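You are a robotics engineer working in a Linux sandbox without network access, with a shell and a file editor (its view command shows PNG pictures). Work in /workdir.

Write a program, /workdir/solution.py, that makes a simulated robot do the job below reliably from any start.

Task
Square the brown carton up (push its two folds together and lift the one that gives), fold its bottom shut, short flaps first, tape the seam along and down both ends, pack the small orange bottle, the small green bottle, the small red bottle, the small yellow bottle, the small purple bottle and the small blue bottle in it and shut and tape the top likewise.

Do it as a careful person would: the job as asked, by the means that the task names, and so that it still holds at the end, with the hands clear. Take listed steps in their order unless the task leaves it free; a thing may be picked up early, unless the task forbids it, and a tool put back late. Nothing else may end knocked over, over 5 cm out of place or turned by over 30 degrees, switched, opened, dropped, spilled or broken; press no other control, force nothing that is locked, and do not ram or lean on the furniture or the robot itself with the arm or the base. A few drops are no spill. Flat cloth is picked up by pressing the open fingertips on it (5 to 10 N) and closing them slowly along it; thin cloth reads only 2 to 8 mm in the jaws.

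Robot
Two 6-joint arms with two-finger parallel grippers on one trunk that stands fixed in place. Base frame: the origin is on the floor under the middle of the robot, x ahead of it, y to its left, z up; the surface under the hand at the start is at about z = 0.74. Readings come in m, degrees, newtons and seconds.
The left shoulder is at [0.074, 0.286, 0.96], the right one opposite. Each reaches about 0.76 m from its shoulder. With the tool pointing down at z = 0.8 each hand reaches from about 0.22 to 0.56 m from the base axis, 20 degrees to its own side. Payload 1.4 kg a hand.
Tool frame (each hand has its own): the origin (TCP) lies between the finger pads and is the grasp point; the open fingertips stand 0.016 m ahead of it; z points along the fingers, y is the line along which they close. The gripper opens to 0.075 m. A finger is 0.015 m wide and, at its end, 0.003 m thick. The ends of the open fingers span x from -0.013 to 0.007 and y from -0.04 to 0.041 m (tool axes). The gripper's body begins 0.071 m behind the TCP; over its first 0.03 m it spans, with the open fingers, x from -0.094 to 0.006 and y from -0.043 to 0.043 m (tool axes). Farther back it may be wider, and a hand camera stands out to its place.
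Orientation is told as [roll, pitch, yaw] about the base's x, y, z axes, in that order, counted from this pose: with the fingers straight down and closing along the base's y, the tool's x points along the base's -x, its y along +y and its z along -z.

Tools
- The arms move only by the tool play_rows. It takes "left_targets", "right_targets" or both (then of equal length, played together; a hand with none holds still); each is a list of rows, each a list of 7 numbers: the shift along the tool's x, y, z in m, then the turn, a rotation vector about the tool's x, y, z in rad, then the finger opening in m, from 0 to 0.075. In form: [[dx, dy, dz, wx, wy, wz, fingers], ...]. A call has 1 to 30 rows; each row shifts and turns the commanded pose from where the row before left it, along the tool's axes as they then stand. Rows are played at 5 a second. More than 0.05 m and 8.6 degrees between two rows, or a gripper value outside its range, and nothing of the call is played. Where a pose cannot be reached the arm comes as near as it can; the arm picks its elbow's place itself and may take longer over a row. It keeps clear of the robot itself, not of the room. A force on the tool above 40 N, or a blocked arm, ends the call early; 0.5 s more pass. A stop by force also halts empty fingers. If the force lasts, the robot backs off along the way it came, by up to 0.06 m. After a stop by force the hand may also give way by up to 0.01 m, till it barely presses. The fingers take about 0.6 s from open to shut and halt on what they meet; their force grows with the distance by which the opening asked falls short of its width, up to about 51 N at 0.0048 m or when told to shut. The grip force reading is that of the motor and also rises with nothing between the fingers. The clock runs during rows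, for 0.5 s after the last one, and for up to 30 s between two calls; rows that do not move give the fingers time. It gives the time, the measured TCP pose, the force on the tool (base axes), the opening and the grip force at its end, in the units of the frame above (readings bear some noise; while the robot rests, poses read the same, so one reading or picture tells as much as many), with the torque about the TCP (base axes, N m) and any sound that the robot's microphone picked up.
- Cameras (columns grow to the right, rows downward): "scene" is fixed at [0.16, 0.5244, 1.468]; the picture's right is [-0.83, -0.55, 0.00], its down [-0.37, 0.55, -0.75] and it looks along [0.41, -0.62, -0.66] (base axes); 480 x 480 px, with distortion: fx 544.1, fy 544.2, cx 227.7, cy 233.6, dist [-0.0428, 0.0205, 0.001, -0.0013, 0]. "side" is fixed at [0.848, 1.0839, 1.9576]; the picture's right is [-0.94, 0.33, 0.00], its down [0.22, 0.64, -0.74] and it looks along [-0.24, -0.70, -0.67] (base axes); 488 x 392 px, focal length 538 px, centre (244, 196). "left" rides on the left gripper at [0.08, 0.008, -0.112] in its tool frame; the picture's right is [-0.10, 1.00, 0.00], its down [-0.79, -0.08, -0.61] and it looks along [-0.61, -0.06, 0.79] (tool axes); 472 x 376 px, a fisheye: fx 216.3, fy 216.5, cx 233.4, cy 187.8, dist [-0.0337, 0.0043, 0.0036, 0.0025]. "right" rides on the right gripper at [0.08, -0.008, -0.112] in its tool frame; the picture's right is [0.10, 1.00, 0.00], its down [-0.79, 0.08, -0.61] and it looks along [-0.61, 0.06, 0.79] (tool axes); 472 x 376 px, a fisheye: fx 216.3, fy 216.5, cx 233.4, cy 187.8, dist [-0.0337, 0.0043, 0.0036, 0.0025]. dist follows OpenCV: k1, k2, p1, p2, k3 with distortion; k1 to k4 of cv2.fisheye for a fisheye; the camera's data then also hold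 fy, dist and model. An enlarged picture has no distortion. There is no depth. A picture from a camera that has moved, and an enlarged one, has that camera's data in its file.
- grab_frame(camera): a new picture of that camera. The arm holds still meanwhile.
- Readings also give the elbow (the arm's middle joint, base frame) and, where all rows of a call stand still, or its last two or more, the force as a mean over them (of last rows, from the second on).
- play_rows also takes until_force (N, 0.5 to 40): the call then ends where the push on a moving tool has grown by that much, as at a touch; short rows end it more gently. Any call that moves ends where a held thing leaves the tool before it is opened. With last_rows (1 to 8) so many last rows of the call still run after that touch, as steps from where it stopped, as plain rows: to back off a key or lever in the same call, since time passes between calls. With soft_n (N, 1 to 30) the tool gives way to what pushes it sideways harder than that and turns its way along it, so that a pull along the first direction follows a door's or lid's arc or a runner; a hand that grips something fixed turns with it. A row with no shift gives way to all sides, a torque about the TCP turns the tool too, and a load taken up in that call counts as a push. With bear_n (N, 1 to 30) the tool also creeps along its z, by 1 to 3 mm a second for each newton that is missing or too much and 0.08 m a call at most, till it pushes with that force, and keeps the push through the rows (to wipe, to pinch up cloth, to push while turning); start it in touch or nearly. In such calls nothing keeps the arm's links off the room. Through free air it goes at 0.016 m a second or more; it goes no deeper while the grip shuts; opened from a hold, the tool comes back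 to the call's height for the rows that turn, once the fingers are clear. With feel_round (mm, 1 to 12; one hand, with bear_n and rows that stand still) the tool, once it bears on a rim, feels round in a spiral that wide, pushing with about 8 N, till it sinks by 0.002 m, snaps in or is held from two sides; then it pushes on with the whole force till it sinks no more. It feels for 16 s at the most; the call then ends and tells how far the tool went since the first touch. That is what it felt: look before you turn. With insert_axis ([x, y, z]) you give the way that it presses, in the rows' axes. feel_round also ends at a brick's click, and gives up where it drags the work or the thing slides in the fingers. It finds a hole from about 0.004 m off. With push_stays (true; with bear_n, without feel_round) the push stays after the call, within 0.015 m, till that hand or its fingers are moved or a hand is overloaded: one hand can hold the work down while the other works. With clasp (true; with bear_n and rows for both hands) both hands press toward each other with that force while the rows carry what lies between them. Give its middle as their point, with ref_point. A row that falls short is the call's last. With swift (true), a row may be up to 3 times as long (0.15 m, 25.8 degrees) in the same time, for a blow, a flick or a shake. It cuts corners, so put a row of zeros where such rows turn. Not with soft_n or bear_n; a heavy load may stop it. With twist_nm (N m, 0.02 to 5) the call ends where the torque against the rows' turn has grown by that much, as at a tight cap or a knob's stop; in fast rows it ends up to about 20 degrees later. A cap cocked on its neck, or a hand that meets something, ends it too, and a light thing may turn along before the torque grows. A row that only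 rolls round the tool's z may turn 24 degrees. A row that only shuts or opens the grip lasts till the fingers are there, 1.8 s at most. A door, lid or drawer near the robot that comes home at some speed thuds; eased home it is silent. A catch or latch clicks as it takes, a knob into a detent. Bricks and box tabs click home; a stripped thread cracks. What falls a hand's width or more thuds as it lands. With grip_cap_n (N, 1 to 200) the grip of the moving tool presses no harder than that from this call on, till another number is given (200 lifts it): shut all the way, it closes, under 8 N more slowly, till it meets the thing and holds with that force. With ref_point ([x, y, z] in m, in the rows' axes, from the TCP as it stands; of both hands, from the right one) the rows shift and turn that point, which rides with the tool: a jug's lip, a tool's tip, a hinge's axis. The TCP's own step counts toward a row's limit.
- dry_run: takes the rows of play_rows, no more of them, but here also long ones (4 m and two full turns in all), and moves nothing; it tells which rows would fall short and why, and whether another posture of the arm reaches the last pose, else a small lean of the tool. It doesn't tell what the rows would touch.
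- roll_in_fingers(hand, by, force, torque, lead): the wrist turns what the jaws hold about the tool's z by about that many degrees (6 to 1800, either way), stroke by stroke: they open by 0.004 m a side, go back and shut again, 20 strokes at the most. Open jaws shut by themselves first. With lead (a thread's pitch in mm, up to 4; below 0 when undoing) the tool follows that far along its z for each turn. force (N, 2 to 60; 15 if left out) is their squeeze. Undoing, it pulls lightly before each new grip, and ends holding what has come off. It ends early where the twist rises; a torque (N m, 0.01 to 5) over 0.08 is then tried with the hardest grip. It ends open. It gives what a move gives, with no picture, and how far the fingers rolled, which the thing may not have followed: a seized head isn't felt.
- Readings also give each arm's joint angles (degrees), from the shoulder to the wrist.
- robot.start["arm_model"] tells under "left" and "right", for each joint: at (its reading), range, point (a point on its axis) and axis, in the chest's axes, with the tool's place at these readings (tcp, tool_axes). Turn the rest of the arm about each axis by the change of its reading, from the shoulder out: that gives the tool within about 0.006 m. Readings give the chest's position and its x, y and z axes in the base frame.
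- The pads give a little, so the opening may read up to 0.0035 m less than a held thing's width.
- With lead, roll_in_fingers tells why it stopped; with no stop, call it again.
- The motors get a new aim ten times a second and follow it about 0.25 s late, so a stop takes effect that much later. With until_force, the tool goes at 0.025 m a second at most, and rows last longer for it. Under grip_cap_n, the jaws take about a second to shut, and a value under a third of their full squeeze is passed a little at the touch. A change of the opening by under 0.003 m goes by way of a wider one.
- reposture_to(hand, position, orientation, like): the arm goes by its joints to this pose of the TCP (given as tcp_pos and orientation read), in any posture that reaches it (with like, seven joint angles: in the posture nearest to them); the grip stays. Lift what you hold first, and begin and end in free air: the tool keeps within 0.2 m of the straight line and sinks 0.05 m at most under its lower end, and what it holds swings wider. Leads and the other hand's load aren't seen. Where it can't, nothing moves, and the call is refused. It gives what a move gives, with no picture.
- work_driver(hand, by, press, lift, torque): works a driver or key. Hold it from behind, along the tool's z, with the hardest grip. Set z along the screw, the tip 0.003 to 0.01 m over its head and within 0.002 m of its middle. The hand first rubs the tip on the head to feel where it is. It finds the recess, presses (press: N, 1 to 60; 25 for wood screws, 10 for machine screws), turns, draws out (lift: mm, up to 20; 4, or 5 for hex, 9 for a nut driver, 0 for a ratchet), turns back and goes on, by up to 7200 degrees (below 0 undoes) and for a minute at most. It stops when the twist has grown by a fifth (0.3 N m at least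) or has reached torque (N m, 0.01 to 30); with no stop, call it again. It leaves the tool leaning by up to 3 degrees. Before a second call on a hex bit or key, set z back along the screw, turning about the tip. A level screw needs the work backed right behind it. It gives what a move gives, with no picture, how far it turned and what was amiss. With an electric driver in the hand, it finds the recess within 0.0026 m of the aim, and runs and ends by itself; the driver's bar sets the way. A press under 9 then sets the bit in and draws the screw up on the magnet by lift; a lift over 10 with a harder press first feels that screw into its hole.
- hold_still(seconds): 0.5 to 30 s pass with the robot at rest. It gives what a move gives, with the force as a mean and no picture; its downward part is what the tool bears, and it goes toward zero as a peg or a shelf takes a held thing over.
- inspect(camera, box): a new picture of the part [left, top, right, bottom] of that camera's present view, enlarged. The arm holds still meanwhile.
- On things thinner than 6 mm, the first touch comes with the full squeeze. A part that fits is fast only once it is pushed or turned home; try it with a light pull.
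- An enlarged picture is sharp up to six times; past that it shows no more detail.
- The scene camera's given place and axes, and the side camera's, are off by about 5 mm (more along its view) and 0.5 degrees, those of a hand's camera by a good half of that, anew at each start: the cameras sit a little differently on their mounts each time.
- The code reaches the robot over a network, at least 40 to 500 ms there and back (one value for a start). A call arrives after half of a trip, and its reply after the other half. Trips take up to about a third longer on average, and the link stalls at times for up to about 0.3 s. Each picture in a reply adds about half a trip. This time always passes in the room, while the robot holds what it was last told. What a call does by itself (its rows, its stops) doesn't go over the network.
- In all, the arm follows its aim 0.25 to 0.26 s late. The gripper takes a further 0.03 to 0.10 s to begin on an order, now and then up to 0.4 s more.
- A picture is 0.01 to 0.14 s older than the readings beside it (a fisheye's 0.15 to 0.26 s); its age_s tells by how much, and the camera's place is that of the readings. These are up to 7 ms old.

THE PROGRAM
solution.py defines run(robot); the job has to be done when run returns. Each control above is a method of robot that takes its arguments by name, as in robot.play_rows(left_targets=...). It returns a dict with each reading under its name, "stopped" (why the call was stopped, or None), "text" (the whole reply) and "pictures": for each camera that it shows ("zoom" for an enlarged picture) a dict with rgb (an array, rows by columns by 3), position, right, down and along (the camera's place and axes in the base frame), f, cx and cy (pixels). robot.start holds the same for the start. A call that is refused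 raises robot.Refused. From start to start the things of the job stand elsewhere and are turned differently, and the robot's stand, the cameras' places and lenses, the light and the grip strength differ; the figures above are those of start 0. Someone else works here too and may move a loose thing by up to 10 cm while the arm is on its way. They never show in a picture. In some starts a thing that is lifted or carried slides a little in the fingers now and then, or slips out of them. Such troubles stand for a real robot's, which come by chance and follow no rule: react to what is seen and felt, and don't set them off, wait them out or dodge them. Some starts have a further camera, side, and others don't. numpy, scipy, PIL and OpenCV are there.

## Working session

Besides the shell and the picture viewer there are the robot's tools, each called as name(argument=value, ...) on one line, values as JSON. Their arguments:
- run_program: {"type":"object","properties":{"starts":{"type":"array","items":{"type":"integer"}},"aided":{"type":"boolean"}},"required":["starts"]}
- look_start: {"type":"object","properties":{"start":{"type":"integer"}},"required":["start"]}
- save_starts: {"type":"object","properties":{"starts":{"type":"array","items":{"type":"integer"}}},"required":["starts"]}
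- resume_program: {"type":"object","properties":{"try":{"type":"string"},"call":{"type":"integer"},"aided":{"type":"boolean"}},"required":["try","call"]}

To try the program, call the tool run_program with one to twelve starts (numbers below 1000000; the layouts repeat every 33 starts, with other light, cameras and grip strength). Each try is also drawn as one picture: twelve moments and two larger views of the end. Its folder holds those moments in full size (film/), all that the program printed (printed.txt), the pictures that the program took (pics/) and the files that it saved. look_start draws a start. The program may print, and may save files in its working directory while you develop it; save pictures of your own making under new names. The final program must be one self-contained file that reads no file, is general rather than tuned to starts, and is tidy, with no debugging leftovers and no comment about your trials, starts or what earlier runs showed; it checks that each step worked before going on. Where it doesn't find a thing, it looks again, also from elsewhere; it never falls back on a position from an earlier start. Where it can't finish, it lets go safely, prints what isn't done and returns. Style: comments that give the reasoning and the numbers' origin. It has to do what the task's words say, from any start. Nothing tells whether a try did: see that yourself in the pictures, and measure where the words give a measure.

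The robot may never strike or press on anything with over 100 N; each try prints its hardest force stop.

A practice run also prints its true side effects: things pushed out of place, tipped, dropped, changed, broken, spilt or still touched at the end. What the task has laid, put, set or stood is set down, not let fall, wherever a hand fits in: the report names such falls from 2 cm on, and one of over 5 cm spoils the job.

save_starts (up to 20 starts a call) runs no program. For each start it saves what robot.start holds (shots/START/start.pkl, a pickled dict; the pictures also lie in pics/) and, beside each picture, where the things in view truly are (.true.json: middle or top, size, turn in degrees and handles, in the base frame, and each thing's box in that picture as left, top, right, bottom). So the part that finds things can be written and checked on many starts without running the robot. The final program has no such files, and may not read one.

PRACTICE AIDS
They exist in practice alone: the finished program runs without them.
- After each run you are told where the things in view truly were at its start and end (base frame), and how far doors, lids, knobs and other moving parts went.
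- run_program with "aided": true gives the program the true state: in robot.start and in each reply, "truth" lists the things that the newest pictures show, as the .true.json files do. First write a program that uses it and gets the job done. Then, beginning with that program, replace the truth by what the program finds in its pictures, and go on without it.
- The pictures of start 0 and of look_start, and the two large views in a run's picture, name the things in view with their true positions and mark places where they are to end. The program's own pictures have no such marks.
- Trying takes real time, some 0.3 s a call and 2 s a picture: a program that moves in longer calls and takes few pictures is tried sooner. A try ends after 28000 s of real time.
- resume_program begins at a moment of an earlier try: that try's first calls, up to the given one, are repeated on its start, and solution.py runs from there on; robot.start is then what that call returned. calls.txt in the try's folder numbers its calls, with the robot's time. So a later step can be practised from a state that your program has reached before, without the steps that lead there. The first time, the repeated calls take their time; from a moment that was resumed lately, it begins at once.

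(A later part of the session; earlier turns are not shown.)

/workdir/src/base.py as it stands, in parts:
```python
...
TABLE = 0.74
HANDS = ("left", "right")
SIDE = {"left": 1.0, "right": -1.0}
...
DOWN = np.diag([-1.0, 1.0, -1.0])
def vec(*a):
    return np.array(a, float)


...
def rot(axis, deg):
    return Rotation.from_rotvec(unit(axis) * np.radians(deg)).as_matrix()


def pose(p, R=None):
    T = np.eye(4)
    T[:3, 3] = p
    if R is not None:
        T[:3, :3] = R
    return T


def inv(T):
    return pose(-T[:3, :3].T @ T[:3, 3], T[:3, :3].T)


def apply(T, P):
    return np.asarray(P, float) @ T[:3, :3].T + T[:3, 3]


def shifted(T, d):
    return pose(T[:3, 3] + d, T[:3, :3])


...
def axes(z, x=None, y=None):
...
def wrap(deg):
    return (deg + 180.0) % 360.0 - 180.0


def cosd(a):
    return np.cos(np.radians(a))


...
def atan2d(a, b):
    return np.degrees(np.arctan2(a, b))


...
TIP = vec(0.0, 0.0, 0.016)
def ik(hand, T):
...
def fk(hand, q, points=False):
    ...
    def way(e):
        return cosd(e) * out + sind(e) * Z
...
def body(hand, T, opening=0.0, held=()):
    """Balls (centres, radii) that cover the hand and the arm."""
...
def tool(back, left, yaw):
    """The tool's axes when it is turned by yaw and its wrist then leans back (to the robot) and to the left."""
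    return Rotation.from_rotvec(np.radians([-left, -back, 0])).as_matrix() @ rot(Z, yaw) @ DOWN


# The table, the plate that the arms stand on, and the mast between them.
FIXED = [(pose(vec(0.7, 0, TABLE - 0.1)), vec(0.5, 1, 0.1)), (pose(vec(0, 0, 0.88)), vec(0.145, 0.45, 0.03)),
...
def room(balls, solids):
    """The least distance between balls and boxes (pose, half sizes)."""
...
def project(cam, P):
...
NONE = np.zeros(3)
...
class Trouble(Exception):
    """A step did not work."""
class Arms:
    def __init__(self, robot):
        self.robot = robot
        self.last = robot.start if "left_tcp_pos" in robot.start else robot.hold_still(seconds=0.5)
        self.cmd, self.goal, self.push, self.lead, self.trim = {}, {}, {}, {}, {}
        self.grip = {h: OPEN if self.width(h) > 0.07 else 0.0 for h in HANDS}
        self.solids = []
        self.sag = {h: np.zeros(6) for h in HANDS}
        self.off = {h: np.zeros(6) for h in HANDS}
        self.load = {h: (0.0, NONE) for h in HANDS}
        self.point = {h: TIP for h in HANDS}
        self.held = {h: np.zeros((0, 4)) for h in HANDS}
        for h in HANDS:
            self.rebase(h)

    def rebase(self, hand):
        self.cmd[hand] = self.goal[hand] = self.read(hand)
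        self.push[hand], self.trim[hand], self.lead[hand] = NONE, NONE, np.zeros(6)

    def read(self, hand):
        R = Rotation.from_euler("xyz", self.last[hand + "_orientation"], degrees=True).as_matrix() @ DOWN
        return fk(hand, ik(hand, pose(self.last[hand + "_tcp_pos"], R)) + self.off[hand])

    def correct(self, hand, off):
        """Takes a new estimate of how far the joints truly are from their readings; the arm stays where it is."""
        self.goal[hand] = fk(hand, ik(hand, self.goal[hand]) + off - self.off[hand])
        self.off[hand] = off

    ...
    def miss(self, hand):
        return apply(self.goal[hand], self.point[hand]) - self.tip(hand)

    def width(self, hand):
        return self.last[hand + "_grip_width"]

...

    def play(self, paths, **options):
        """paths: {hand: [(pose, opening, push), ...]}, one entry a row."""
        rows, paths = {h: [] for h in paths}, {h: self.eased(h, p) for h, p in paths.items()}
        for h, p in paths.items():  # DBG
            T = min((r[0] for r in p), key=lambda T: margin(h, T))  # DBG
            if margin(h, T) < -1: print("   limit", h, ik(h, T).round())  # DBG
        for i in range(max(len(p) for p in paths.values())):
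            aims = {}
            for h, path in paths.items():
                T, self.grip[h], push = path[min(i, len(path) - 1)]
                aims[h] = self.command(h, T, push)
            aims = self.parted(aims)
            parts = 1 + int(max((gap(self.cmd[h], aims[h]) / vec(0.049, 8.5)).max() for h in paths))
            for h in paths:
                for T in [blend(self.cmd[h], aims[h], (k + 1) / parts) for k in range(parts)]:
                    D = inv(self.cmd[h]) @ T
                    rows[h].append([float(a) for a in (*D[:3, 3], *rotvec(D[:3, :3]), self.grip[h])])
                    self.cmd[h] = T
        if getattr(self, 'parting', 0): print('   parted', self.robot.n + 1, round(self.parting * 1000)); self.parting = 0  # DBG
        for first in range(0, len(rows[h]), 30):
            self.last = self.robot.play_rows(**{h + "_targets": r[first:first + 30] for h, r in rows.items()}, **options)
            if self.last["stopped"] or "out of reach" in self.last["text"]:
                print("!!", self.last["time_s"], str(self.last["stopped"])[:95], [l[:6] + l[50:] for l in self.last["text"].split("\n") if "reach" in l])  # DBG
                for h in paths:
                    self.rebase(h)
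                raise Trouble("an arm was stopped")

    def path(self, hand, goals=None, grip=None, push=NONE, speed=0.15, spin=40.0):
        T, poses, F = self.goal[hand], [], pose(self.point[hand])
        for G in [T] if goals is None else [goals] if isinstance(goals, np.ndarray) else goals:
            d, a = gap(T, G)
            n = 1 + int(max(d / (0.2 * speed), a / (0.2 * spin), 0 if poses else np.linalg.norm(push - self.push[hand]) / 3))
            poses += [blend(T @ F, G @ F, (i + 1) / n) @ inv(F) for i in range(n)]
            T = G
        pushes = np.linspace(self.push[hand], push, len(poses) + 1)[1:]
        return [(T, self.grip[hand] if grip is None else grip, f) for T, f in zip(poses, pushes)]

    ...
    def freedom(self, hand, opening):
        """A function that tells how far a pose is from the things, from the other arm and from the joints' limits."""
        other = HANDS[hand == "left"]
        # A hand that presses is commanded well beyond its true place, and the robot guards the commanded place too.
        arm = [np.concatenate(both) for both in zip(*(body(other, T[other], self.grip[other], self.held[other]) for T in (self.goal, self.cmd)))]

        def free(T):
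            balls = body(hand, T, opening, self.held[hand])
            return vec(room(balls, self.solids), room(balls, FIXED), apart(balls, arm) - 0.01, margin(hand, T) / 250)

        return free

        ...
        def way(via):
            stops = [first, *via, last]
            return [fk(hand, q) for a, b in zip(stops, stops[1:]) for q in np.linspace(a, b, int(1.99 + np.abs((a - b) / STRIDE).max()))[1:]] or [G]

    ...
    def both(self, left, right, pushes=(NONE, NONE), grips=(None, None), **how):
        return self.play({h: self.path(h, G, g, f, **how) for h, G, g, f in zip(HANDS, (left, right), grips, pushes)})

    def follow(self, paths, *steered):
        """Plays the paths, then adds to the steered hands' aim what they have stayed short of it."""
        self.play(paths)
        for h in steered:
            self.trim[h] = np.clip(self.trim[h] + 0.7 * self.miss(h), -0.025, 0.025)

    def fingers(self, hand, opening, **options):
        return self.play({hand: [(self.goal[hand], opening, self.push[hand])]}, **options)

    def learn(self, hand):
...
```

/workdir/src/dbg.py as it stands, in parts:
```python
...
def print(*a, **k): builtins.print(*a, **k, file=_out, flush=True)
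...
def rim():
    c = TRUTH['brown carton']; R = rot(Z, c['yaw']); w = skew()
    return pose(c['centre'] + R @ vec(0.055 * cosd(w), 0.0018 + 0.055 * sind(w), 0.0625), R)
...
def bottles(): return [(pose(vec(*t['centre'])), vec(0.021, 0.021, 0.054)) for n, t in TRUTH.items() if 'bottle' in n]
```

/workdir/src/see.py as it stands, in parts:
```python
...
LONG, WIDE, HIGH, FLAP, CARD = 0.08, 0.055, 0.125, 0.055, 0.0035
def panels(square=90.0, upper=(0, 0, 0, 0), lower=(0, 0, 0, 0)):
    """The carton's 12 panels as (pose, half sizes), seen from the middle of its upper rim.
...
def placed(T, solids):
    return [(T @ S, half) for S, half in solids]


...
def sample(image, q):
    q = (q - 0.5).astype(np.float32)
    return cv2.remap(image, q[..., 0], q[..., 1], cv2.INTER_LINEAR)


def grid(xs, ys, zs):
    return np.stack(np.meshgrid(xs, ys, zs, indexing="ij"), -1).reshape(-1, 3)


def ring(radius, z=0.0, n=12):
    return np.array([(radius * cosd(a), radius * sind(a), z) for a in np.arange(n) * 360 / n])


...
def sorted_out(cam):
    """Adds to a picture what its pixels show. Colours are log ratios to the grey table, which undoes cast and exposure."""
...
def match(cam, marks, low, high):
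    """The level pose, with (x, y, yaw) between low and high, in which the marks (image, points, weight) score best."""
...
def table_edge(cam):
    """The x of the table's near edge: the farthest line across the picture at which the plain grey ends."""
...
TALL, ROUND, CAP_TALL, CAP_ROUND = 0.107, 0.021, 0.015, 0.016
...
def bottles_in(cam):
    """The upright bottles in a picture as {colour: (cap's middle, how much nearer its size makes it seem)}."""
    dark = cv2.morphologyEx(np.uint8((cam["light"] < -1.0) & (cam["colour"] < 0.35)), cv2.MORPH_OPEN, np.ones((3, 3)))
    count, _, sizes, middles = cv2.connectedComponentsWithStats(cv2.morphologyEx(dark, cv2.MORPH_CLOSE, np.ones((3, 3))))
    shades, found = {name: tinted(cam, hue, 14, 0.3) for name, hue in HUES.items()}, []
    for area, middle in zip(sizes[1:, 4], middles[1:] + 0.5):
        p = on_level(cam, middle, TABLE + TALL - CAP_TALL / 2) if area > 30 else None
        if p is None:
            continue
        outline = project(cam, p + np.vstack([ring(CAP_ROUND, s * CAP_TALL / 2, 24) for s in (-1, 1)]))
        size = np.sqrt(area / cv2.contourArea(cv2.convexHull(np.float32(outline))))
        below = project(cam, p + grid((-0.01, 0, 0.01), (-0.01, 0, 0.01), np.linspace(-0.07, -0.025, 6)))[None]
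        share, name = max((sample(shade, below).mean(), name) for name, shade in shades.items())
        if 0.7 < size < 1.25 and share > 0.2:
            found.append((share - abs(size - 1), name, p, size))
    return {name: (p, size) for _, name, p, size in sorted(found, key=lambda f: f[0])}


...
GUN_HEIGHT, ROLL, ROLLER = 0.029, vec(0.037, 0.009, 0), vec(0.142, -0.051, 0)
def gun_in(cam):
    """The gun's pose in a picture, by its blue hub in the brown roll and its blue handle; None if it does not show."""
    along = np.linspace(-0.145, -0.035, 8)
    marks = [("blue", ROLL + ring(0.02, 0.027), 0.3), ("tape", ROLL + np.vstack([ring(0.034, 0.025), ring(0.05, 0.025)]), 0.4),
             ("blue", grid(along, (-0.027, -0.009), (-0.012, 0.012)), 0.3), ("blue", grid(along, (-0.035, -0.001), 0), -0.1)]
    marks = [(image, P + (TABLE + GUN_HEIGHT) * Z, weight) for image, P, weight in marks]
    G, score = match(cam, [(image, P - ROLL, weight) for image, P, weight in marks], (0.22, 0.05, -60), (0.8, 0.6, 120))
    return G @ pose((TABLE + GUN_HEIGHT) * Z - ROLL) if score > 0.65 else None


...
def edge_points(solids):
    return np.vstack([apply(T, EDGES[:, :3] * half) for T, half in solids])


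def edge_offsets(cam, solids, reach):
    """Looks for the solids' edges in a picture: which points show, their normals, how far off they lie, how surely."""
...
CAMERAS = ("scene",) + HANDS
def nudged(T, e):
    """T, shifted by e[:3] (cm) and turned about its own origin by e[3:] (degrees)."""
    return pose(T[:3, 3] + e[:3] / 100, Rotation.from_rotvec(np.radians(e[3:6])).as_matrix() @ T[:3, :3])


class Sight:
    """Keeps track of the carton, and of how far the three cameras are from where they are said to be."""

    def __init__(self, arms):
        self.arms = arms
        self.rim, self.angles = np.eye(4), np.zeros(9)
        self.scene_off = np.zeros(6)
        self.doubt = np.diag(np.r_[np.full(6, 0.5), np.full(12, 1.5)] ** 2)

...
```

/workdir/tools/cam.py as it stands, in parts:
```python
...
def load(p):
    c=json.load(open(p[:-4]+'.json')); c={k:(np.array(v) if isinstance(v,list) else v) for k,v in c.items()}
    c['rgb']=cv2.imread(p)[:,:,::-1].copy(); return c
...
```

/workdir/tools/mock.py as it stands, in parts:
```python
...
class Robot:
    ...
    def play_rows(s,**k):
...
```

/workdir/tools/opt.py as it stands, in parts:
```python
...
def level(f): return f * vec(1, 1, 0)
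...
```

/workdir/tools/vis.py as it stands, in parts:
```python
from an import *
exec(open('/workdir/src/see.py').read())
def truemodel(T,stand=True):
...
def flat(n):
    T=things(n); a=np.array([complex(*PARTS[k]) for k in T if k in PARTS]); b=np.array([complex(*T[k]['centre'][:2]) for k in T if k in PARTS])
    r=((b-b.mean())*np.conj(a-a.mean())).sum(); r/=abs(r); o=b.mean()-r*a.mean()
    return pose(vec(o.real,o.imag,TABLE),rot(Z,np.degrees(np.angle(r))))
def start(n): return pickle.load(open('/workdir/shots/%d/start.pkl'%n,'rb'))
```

View /workdir/v/a.png

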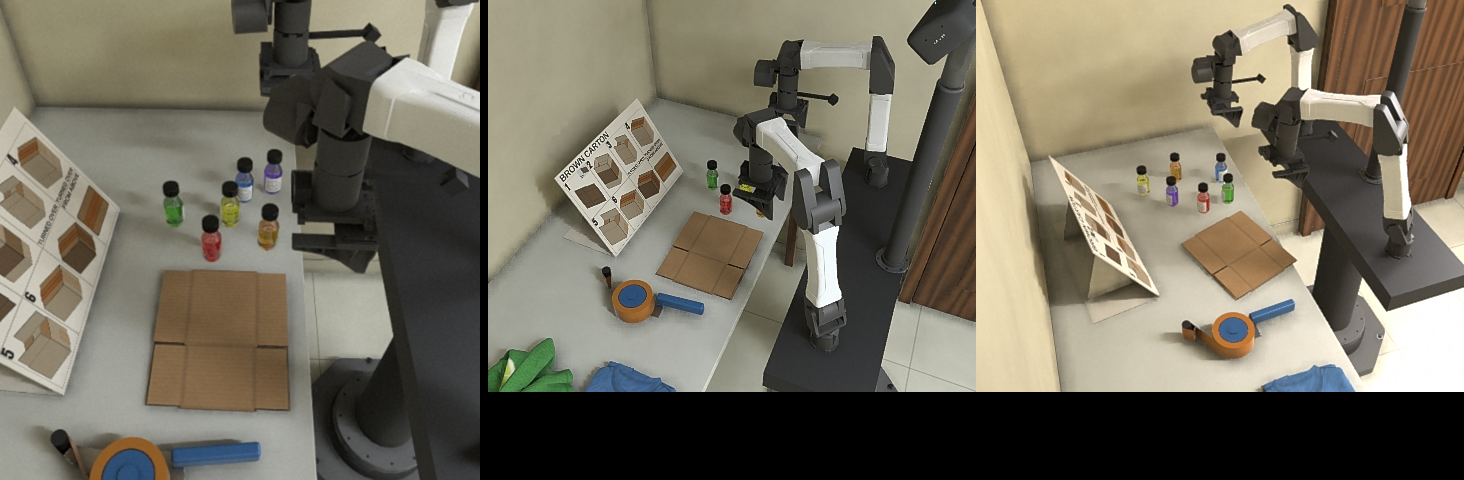

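```bash
cd /workdir; python3 - <<'E'
s=open('src/base.py').read()
s=s.replace("        self.solids = []\n","        self.things = list\n")
s=s.replace("""        def free(T):
            balls = body(hand, T, opening, self.held[hand])
            return vec(room(balls, self.solids),""","""        things = self.things()

        def free(T):
            balls = body(hand, T, opening, self.held[hand])
            return vec(room(balls, things),""").replace("(self.goal, self.cmd)))]\n\n        things","(self.goal, self.cmd)))]\n        things")
s=s.replace('''    def read(self, hand):
        R = Rotation.from_euler("xyz", self.last[hand + "_orientation"], degrees=True).as_matrix() @ DOWN
        return fk(hand, ik(hand, pose(self.last[hand + "_tcp_pos"], R)) + self.off[hand])
''','''    def reading(self, hand):
        return pose(self.last[hand + "_tcp_pos"], Rotation.from_euler("xyz", self.last[hand + "_orientation"], degrees=True).as_matrix() @ DOWN)

    def read(self, hand):
        return fk(hand, ik(hand, self.reading(hand)) + self.off[hand])
''')
s=s.replace("        self.cmd[hand] = self.goal[hand] = self.read(hand)\n","        self.cmd[hand], self.goal[hand] = self.reading(hand), self.read(hand)\n")
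a=s.index("        for first in range(0, len(rows[h]), 30):"); b=s.index("    def path(self")
s=s[:a]+'''        for first in range(0, len(rows[h]), 30):
            self.last = self.robot.play_rows(**{h + "_targets": r[first:first + 30] for h, r in rows.items()})
            self.heard += " ".join(line for line in self.last["text"].split("\\n") if "heard" in line)
            stop = self.last["stopped"] or "out of reach" in self.last["text"] and "a pose was out of reach"
            if stop:
                print("!!", self.robot.n, stop[:120], [l[:6] + l[50:] for l in self.last["text"].split("\\n") if "reach" in l])  # DBG
                # A hand that presses lags so far that it may be taken for blocked, which takes the push off both.
                if "blocked" in stop and not again and any(self.push[h].any() for h in paths):
                    self.cmd = {h: self.reading(h) for h in HANDS}
                    return self.play({h: [(self.goal[h], self.grip[h], s * self.push[h]) for s in (0.4, 0.7, 1)] for h in HANDS}, True)
                for h in HANDS if "blocked" in stop else paths:
                    self.rebase(h)
                raise Trouble(stop)

'''+s[b:]
s=s.replace("def play(self, paths, **options):","def play(self, paths, again=False):")
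s=s.replace('''    def fingers(self, hand, opening, **options):
        return self.play({hand: [(self.goal[hand], opening, self.push[hand])]}, **options)
''','''    def fingers(self, hand, opening):
        self.play({hand: [(self.goal[hand], opening, self.push[hand])]})
        return self.width(hand)

    def ease_off(self, *hands):
        """Takes the push off where the hand is: a fingertip that is lifted while it still sticks drags the carton along."""
        for h in hands:
            self.goal[h], self.trim[h] = shifted(self.goal[h], -self.miss(h)), NONE
        self.play({h: self.path(h) for h in hands})

    def carry(self, hand, balls=np.zeros((0, 4)), point=TIP, weight=0.0, middle=NONE):
        """Notes what the hand holds (nothing, if nothing is given), in the tool's axes."""
        self.held[hand], self.point[hand], self.load[hand] = balls, point, (weight, middle)
''')
s=s.replace("        self.things = list\n","        self.things, self.heard = list, \"\"\n")
s=s.replace('''    def follow(self, paths, *steered):
        """Plays the paths, then adds to the steered hands' aim what they have stayed short of it."""
        self.play(paths)
        for h in steered:
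            self.trim[h] = np.clip(self.trim[h] + 0.7 * self.miss(h), -0.025, 0.025)
''','''    def follow(self, paths, *steered, normal=NONE):
        """Plays the paths, then adds to the steered hands' aim what they have stayed short of it, except along normal."""
        self.play(paths)
        for h in steered:
            trim = self.trim[h] + 0.7 * self.miss(h)
            self.trim[h] = np.clip(trim - (trim @ normal) * normal, -0.025, 0.025)
''')
s=s.replace('''# The table, the plate that''','''def bearing(hand, p):
    return atan2d(p[1] - 0.3 * SIDE[hand], p[0] - 0.06)


def reaching(hand, p, lean, turn=0.0):
    """The tool's axes when it leans from p toward its own shoulder, which gives it the longest reach."""
    return rot(Z, bearing(hand, p) + turn) @ tool(lean, 0, 0)


# The table, the plate that''')
s=s.replace('''def cosd(a):''','''def level(v):
    return v * vec(1, 1, 0)


def yaw_of(T):
    return atan2d(T[1, 0], T[0, 0])


def cosd(a):''')
open('src/base.py','w').write(s)

s=open('src/see.py').read()
s=s.replace('''ROLL + ring(0.02, 0.027), 0.3), ("tape", ROLL + np.vstack([ring(0.034, 0.025), ring(0.05, 0.025)]), 0.4)''','''ROLL + ring(0.034, 0.025), 0.3), ("tape", ROLL + np.vstack([ring(0.043, 0.025), ring(0.051, 0.025)]), 0.4)''')
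s=s.replace("(0.22, 0.05, -60), (0.8, 0.6, 120))","(0.22, 0.05, -60), (0.8, 0.6, 120))").replace("if score > 0.65 else None","if score > 0.6 else None")
s=s.replace("if 0.7 < size < 1.25","if 0.78 < size < 1.18")
a=s.index("class Sight:")
s=s[:a]+'''def bottle_solid(cap):
    return pose(vec(*cap[:2], TABLE + TALL / 2)), vec(ROUND, ROUND, TALL / 2)


def gun_solids(G):
    return placed(G, [(pose(vec(0.065, 0, 0)), vec(0.09, 0.063, GUN_HEIGHT)), (pose(vec(-0.09, -0.018, 0)), vec(0.064, 0.011, 0.016))])


# The rim of the flat carton's bottom end, seen from the middle of the wall that it lies on. Its layers gape by 2 degrees.
FLAT = pose(vec(WIDE, -HIGH / 2, 0.0055), rot(X, 90))


class Sight:
    """Keeps track of the things on the table, and of how far the three cameras are from where they are said to be."""

    def __init__(self, arms):
        self.arms, arms.things = arms, self.things
        self.edge, self.gun, self.bottles = None, None, {}
        self.rim, self.angles = None, np.zeros(9)
        self.scene_off = np.zeros(6)
        self.doubt = np.diag(np.r_[np.full(6, 0.6), np.full(12, 1.5)] ** 2)

    def solids(self, change=np.zeros(15)):
        a = self.angles + change[6:]
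        return placed(nudged(self.rim, change), panels(a[0], a[1:5], a[5:]))

    def things(self):
        """All that stands in an arm's way. The instruction card leans back from 0.4 m behind the table's edge."""
        card = [] if self.edge is None else [(pose(vec(self.edge + 0.45, 0, TABLE + 0.11), rot(Y, 20)), vec(0.01, 0.22, 0.125))]
        return (card + [bottle_solid(p) for p in self.bottles.values()] + ([] if self.gun is None else gun_solids(self.gun)) +
                ([] if self.rim is None else self.solids()))

    def corrected(self, name, cam, change=np.zeros(6)):
        if name in HANDS:
            q = ik(name, self.arms.read(name))
            M = fk(name, q + change) @ inv(fk(name, q - self.arms.off[name]))
        else:
            M = nudged(pose(cam["position"]), self.scene_off + change) @ pose(-np.asarray(cam["position"]))
        return dict(cam, position=apply(M, cam["position"]), **{k: M[:3, :3] @ cam[k] for k in ("right", "down", "along")})

    def picture(self, name):
        """A new picture, in which what the arms hide is marked as not clear."""
        cam = sorted_out(self.arms.robot.grab_frame(camera=name)["pictures"][name])
        for hand in set(HANDS) - {name}:
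            for p, r in zip(*body(hand, self.arms.read(hand))):
                depth = (p - cam["position"]) @ cam["along"]
                if r > 0.035 and depth > 0.08:
                    cv2.circle(cam["clear"], project(cam, p).clip(-9999, 9999).astype(int), int(r * cam["f"] / np.linalg.norm(p - cam["position"])), 0, -1)
        return cam

    def view(self, name):
        return self.corrected(name, self.picture(name))

    def seat(self):
        low = min(T[2, 3] - np.abs(T[2, :3]) @ half for T, half in self.solids())
        self.rim = shifted(self.rim, (TABLE - low) * Z)

    def find(self, cam):
        """Moves the carton, in its present shape, to where it best covers the card in a picture."""
        P = edge_points(self.solids())[::7]
        middle = (P.min(0) + P.max(0)) / 2
        marks = [("card", middle * Z + size * (P - middle), weight) for size, weight in ((0.93, 1), (1.2, -0.5))]
        self.rim = match(cam, marks, (self.edge, -0.3, -90), (self.edge + 0.38, 0.4, 90))[0] @ shifted(self.rim, -level(middle))

    def fit(self, views, prior):
        """Fits the carton's edges and the cameras' errors to pictures: the share of its outline found, the changes, their weights."""
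        x = np.zeros(33)
        for reach in (14, 10, 7, 5, 3.5, 2.5, 1.8, 1.3):
            solids = self.solids(x[:15])
            P = edge_points(solids)
            moved = [edge_points(self.solids(x[:15] + 0.05 * k)) for k in np.eye(15)]
            H, g, good = prior.copy(), -prior @ x, []
            for name, view in views.items():
                own = slice(15 + 6 * CAMERAS.index(name), 21 + 6 * CAMERAS.index(name))
                cam = self.corrected(name, view, x[own])
                i, normal, offset, weight, seen = edge_offsets(cam, solids, reach)
                q, J = project(cam, P[i]), np.zeros((33, len(i)))
                J[:15] = [((project(cam, M[i]) - q) * normal).sum(1) / 0.05 for M in moved]
                J[own] = [((project(self.corrected(name, view, x[own] + 0.05 * k), P[i]) - q) * normal).sum(1) / 0.05 for k in np.eye(6)]
                good.append((weight[seen] > 0.4).sum() / (seen.sum() + 5))
                weight = weight / (1 + reach) ** 2
                H, g = H + J * weight @ J.T, g + J * weight @ offset
            x = x + np.linalg.solve(H, g)
        return max(good), x, H, self.rim

    def look(self, *names, shift=1.5, turn=6.0, angles=(4, 4, 4, 4, 4), lift=0.0):
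        """Fits the carton to new pictures. The numbers say how far it may be from the last estimate (cm, degrees)."""
        if not lift:
            self.seat()
        if MOCK: self.arms.robot.n += len(names); return {}  # DBG
        views = {n: self.picture(n) for n in names}
        prior = np.diag(np.r_[shift, shift, lift, 5 * lift, 5 * lift, turn, angles, np.zeros(22)] ** 2 + 1e-6)
        # An arm's error changes with its posture and with the play in its joints.
        drift = np.r_[np.zeros(6), np.tile(vec(0.3, 0.3, 0.3, 0.8, 0.8, 0.8), 2)] * np.repeat([n in names for n in CAMERAS], 6)
        prior[15:, 15:] = self.doubt + np.diag(drift ** 2)
        prior, before = np.linalg.inv(prior), self.rim
        best = self.fit(views, prior)
        for name in names:
            if best[0] < 0.6:
                self.rim = before
                self.find(self.corrected(name, views[name]))
                other = self.fit(views, prior)
                print("   refind", name, round(best[0], 2), round(other[0], 2))  # DBG
                best = other if other[0] > best[0] + 0.1 else best
        share, x, H, self.rim = best
        if share < 0.3:
            report(self, views, share)  # DBG
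            raise Trouble("the carton is not to be seen as it should be")
        self.rim, self.angles = nudged(self.rim, x), self.angles + x[6:15]
        self.scene_off, self.doubt = self.scene_off + x[15:21], np.linalg.inv(H)[15:, 15:]
        for h, change in zip(HANDS, x[21:].reshape(2, 6)):
            self.arms.correct(h, self.arms.off[h] + change)
        report(self, views, share)  # DBG
        return {name: self.corrected(name, view) for name, view in views.items()}
'''
open('src/see.py','w').write(s)
E
cd tools; cat > a.py <<'E'
from vis import *
import time
MOCK=False
def report(S,v,q): S.q=q
class R:
    def __init__(s,n): s.start=start(n); s.n=0
    def grab_frame(s,camera): return s.start
for n in range(33):
    A=Arms(R(n)); S=Sight(A); cam=S.view('scene'); S.edge=table_edge(cam); t=time.time()
    S.rim=pose(TABLE*Z,rot(Z,-90))@FLAT; S.angles[0]=2; S.find(cam); F=flat(n); c=lambda F:apply(F,.055*X)[:2]
    e=lambda:'%s %.0f'%(((c(S.rim@inv(FLAT))-c(F))*1000).round(),wrap(yaw_of(S.rim)-yaw_of(F)))
    o='%d %.3f %s'%(n,S.edge,e())
    try: V=S.look('scene',angles=np.zeros(5))
    except Trouble: print(o,'lost'); continue
    G=S.rim@inv(FLAT); vs=np.r_[np.linspace(-.108,-.07,8),np.linspace(.07,.108,8)]
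    d=[sample(V['scene']['light'],project(V['scene'],apply(G,grid(u+np.linspace(-.01,.01,21),vs,.009))).reshape(21,-1,2)).mean(1) for u in (.028,.082)]
    print(o,e(),'q%.2f'%S.q,'slots',[round(float(np.median(a)-a.min()),2) for a in d],'%.1fs'%(time.time()-t))
E
python3 a.py
```

```text
Traceback (most recent call last):
  File "/workdir/tools/a.py", line 13, in <module>
    try: V=S.look('scene',angles=np.zeros(5))
           ~~~~~~^^^^^^^^^^^^^^^^^^^^^^^^^^^^
  File "<string>", line 278, in look
NameError: name 'MOCK' is not defined
```

```bash
cd /workdir; ls; ls src src/old tools; wc -l src/*.py src/old/*.py
```

```text
__pycache__
pics
runs
shots
solution.py
src
start0
tools
v
src:
base.py
dbg.py
gun.py
old
see.py

src/old:
base.py
dbg.py
e1.py
e10.py
e11.py
e12.py
e13.py
e14.py
e15.py
e2.py
e3.py
e4.py
e5.py
e6.py
e7.py
e8.py
e9.py
geo.py
gun.py
see.py

tools:
a.py
an.py
b.py
c.py
cam.py
fitc.py
jq.py
last
lay.py
looks
mk
mock.py
mont.py
opt.py
ov.py
q.py
show
t.py
t2.py
tr.py
vis.py
   452 src/base.py
    91 src/dbg.py
    37 src/gun.py
   302 src/see.py
   414 src/old/base.py
    91 src/old/dbg.py
    30 src/old/e1.py
    18 src/old/e10.py
    69 src/old/e11.py
     9 src/old/e12.py
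    59 src/old/e13.py
    32 src/old/e14.py
    31 src/old/e15.py
    30 src/old/e2.py
    35 src/old/e3.py
    33 src/old/e4.py
    46 src/old/e5.py
    69 src/old/e6.py
    63 src/old/e7.py
    23 src/old/e8.py
    71 src/old/e9.py
    15 src/old/geo.py
    37 src/old/gun.py
   153 src/old/see.py
  2210 total
```

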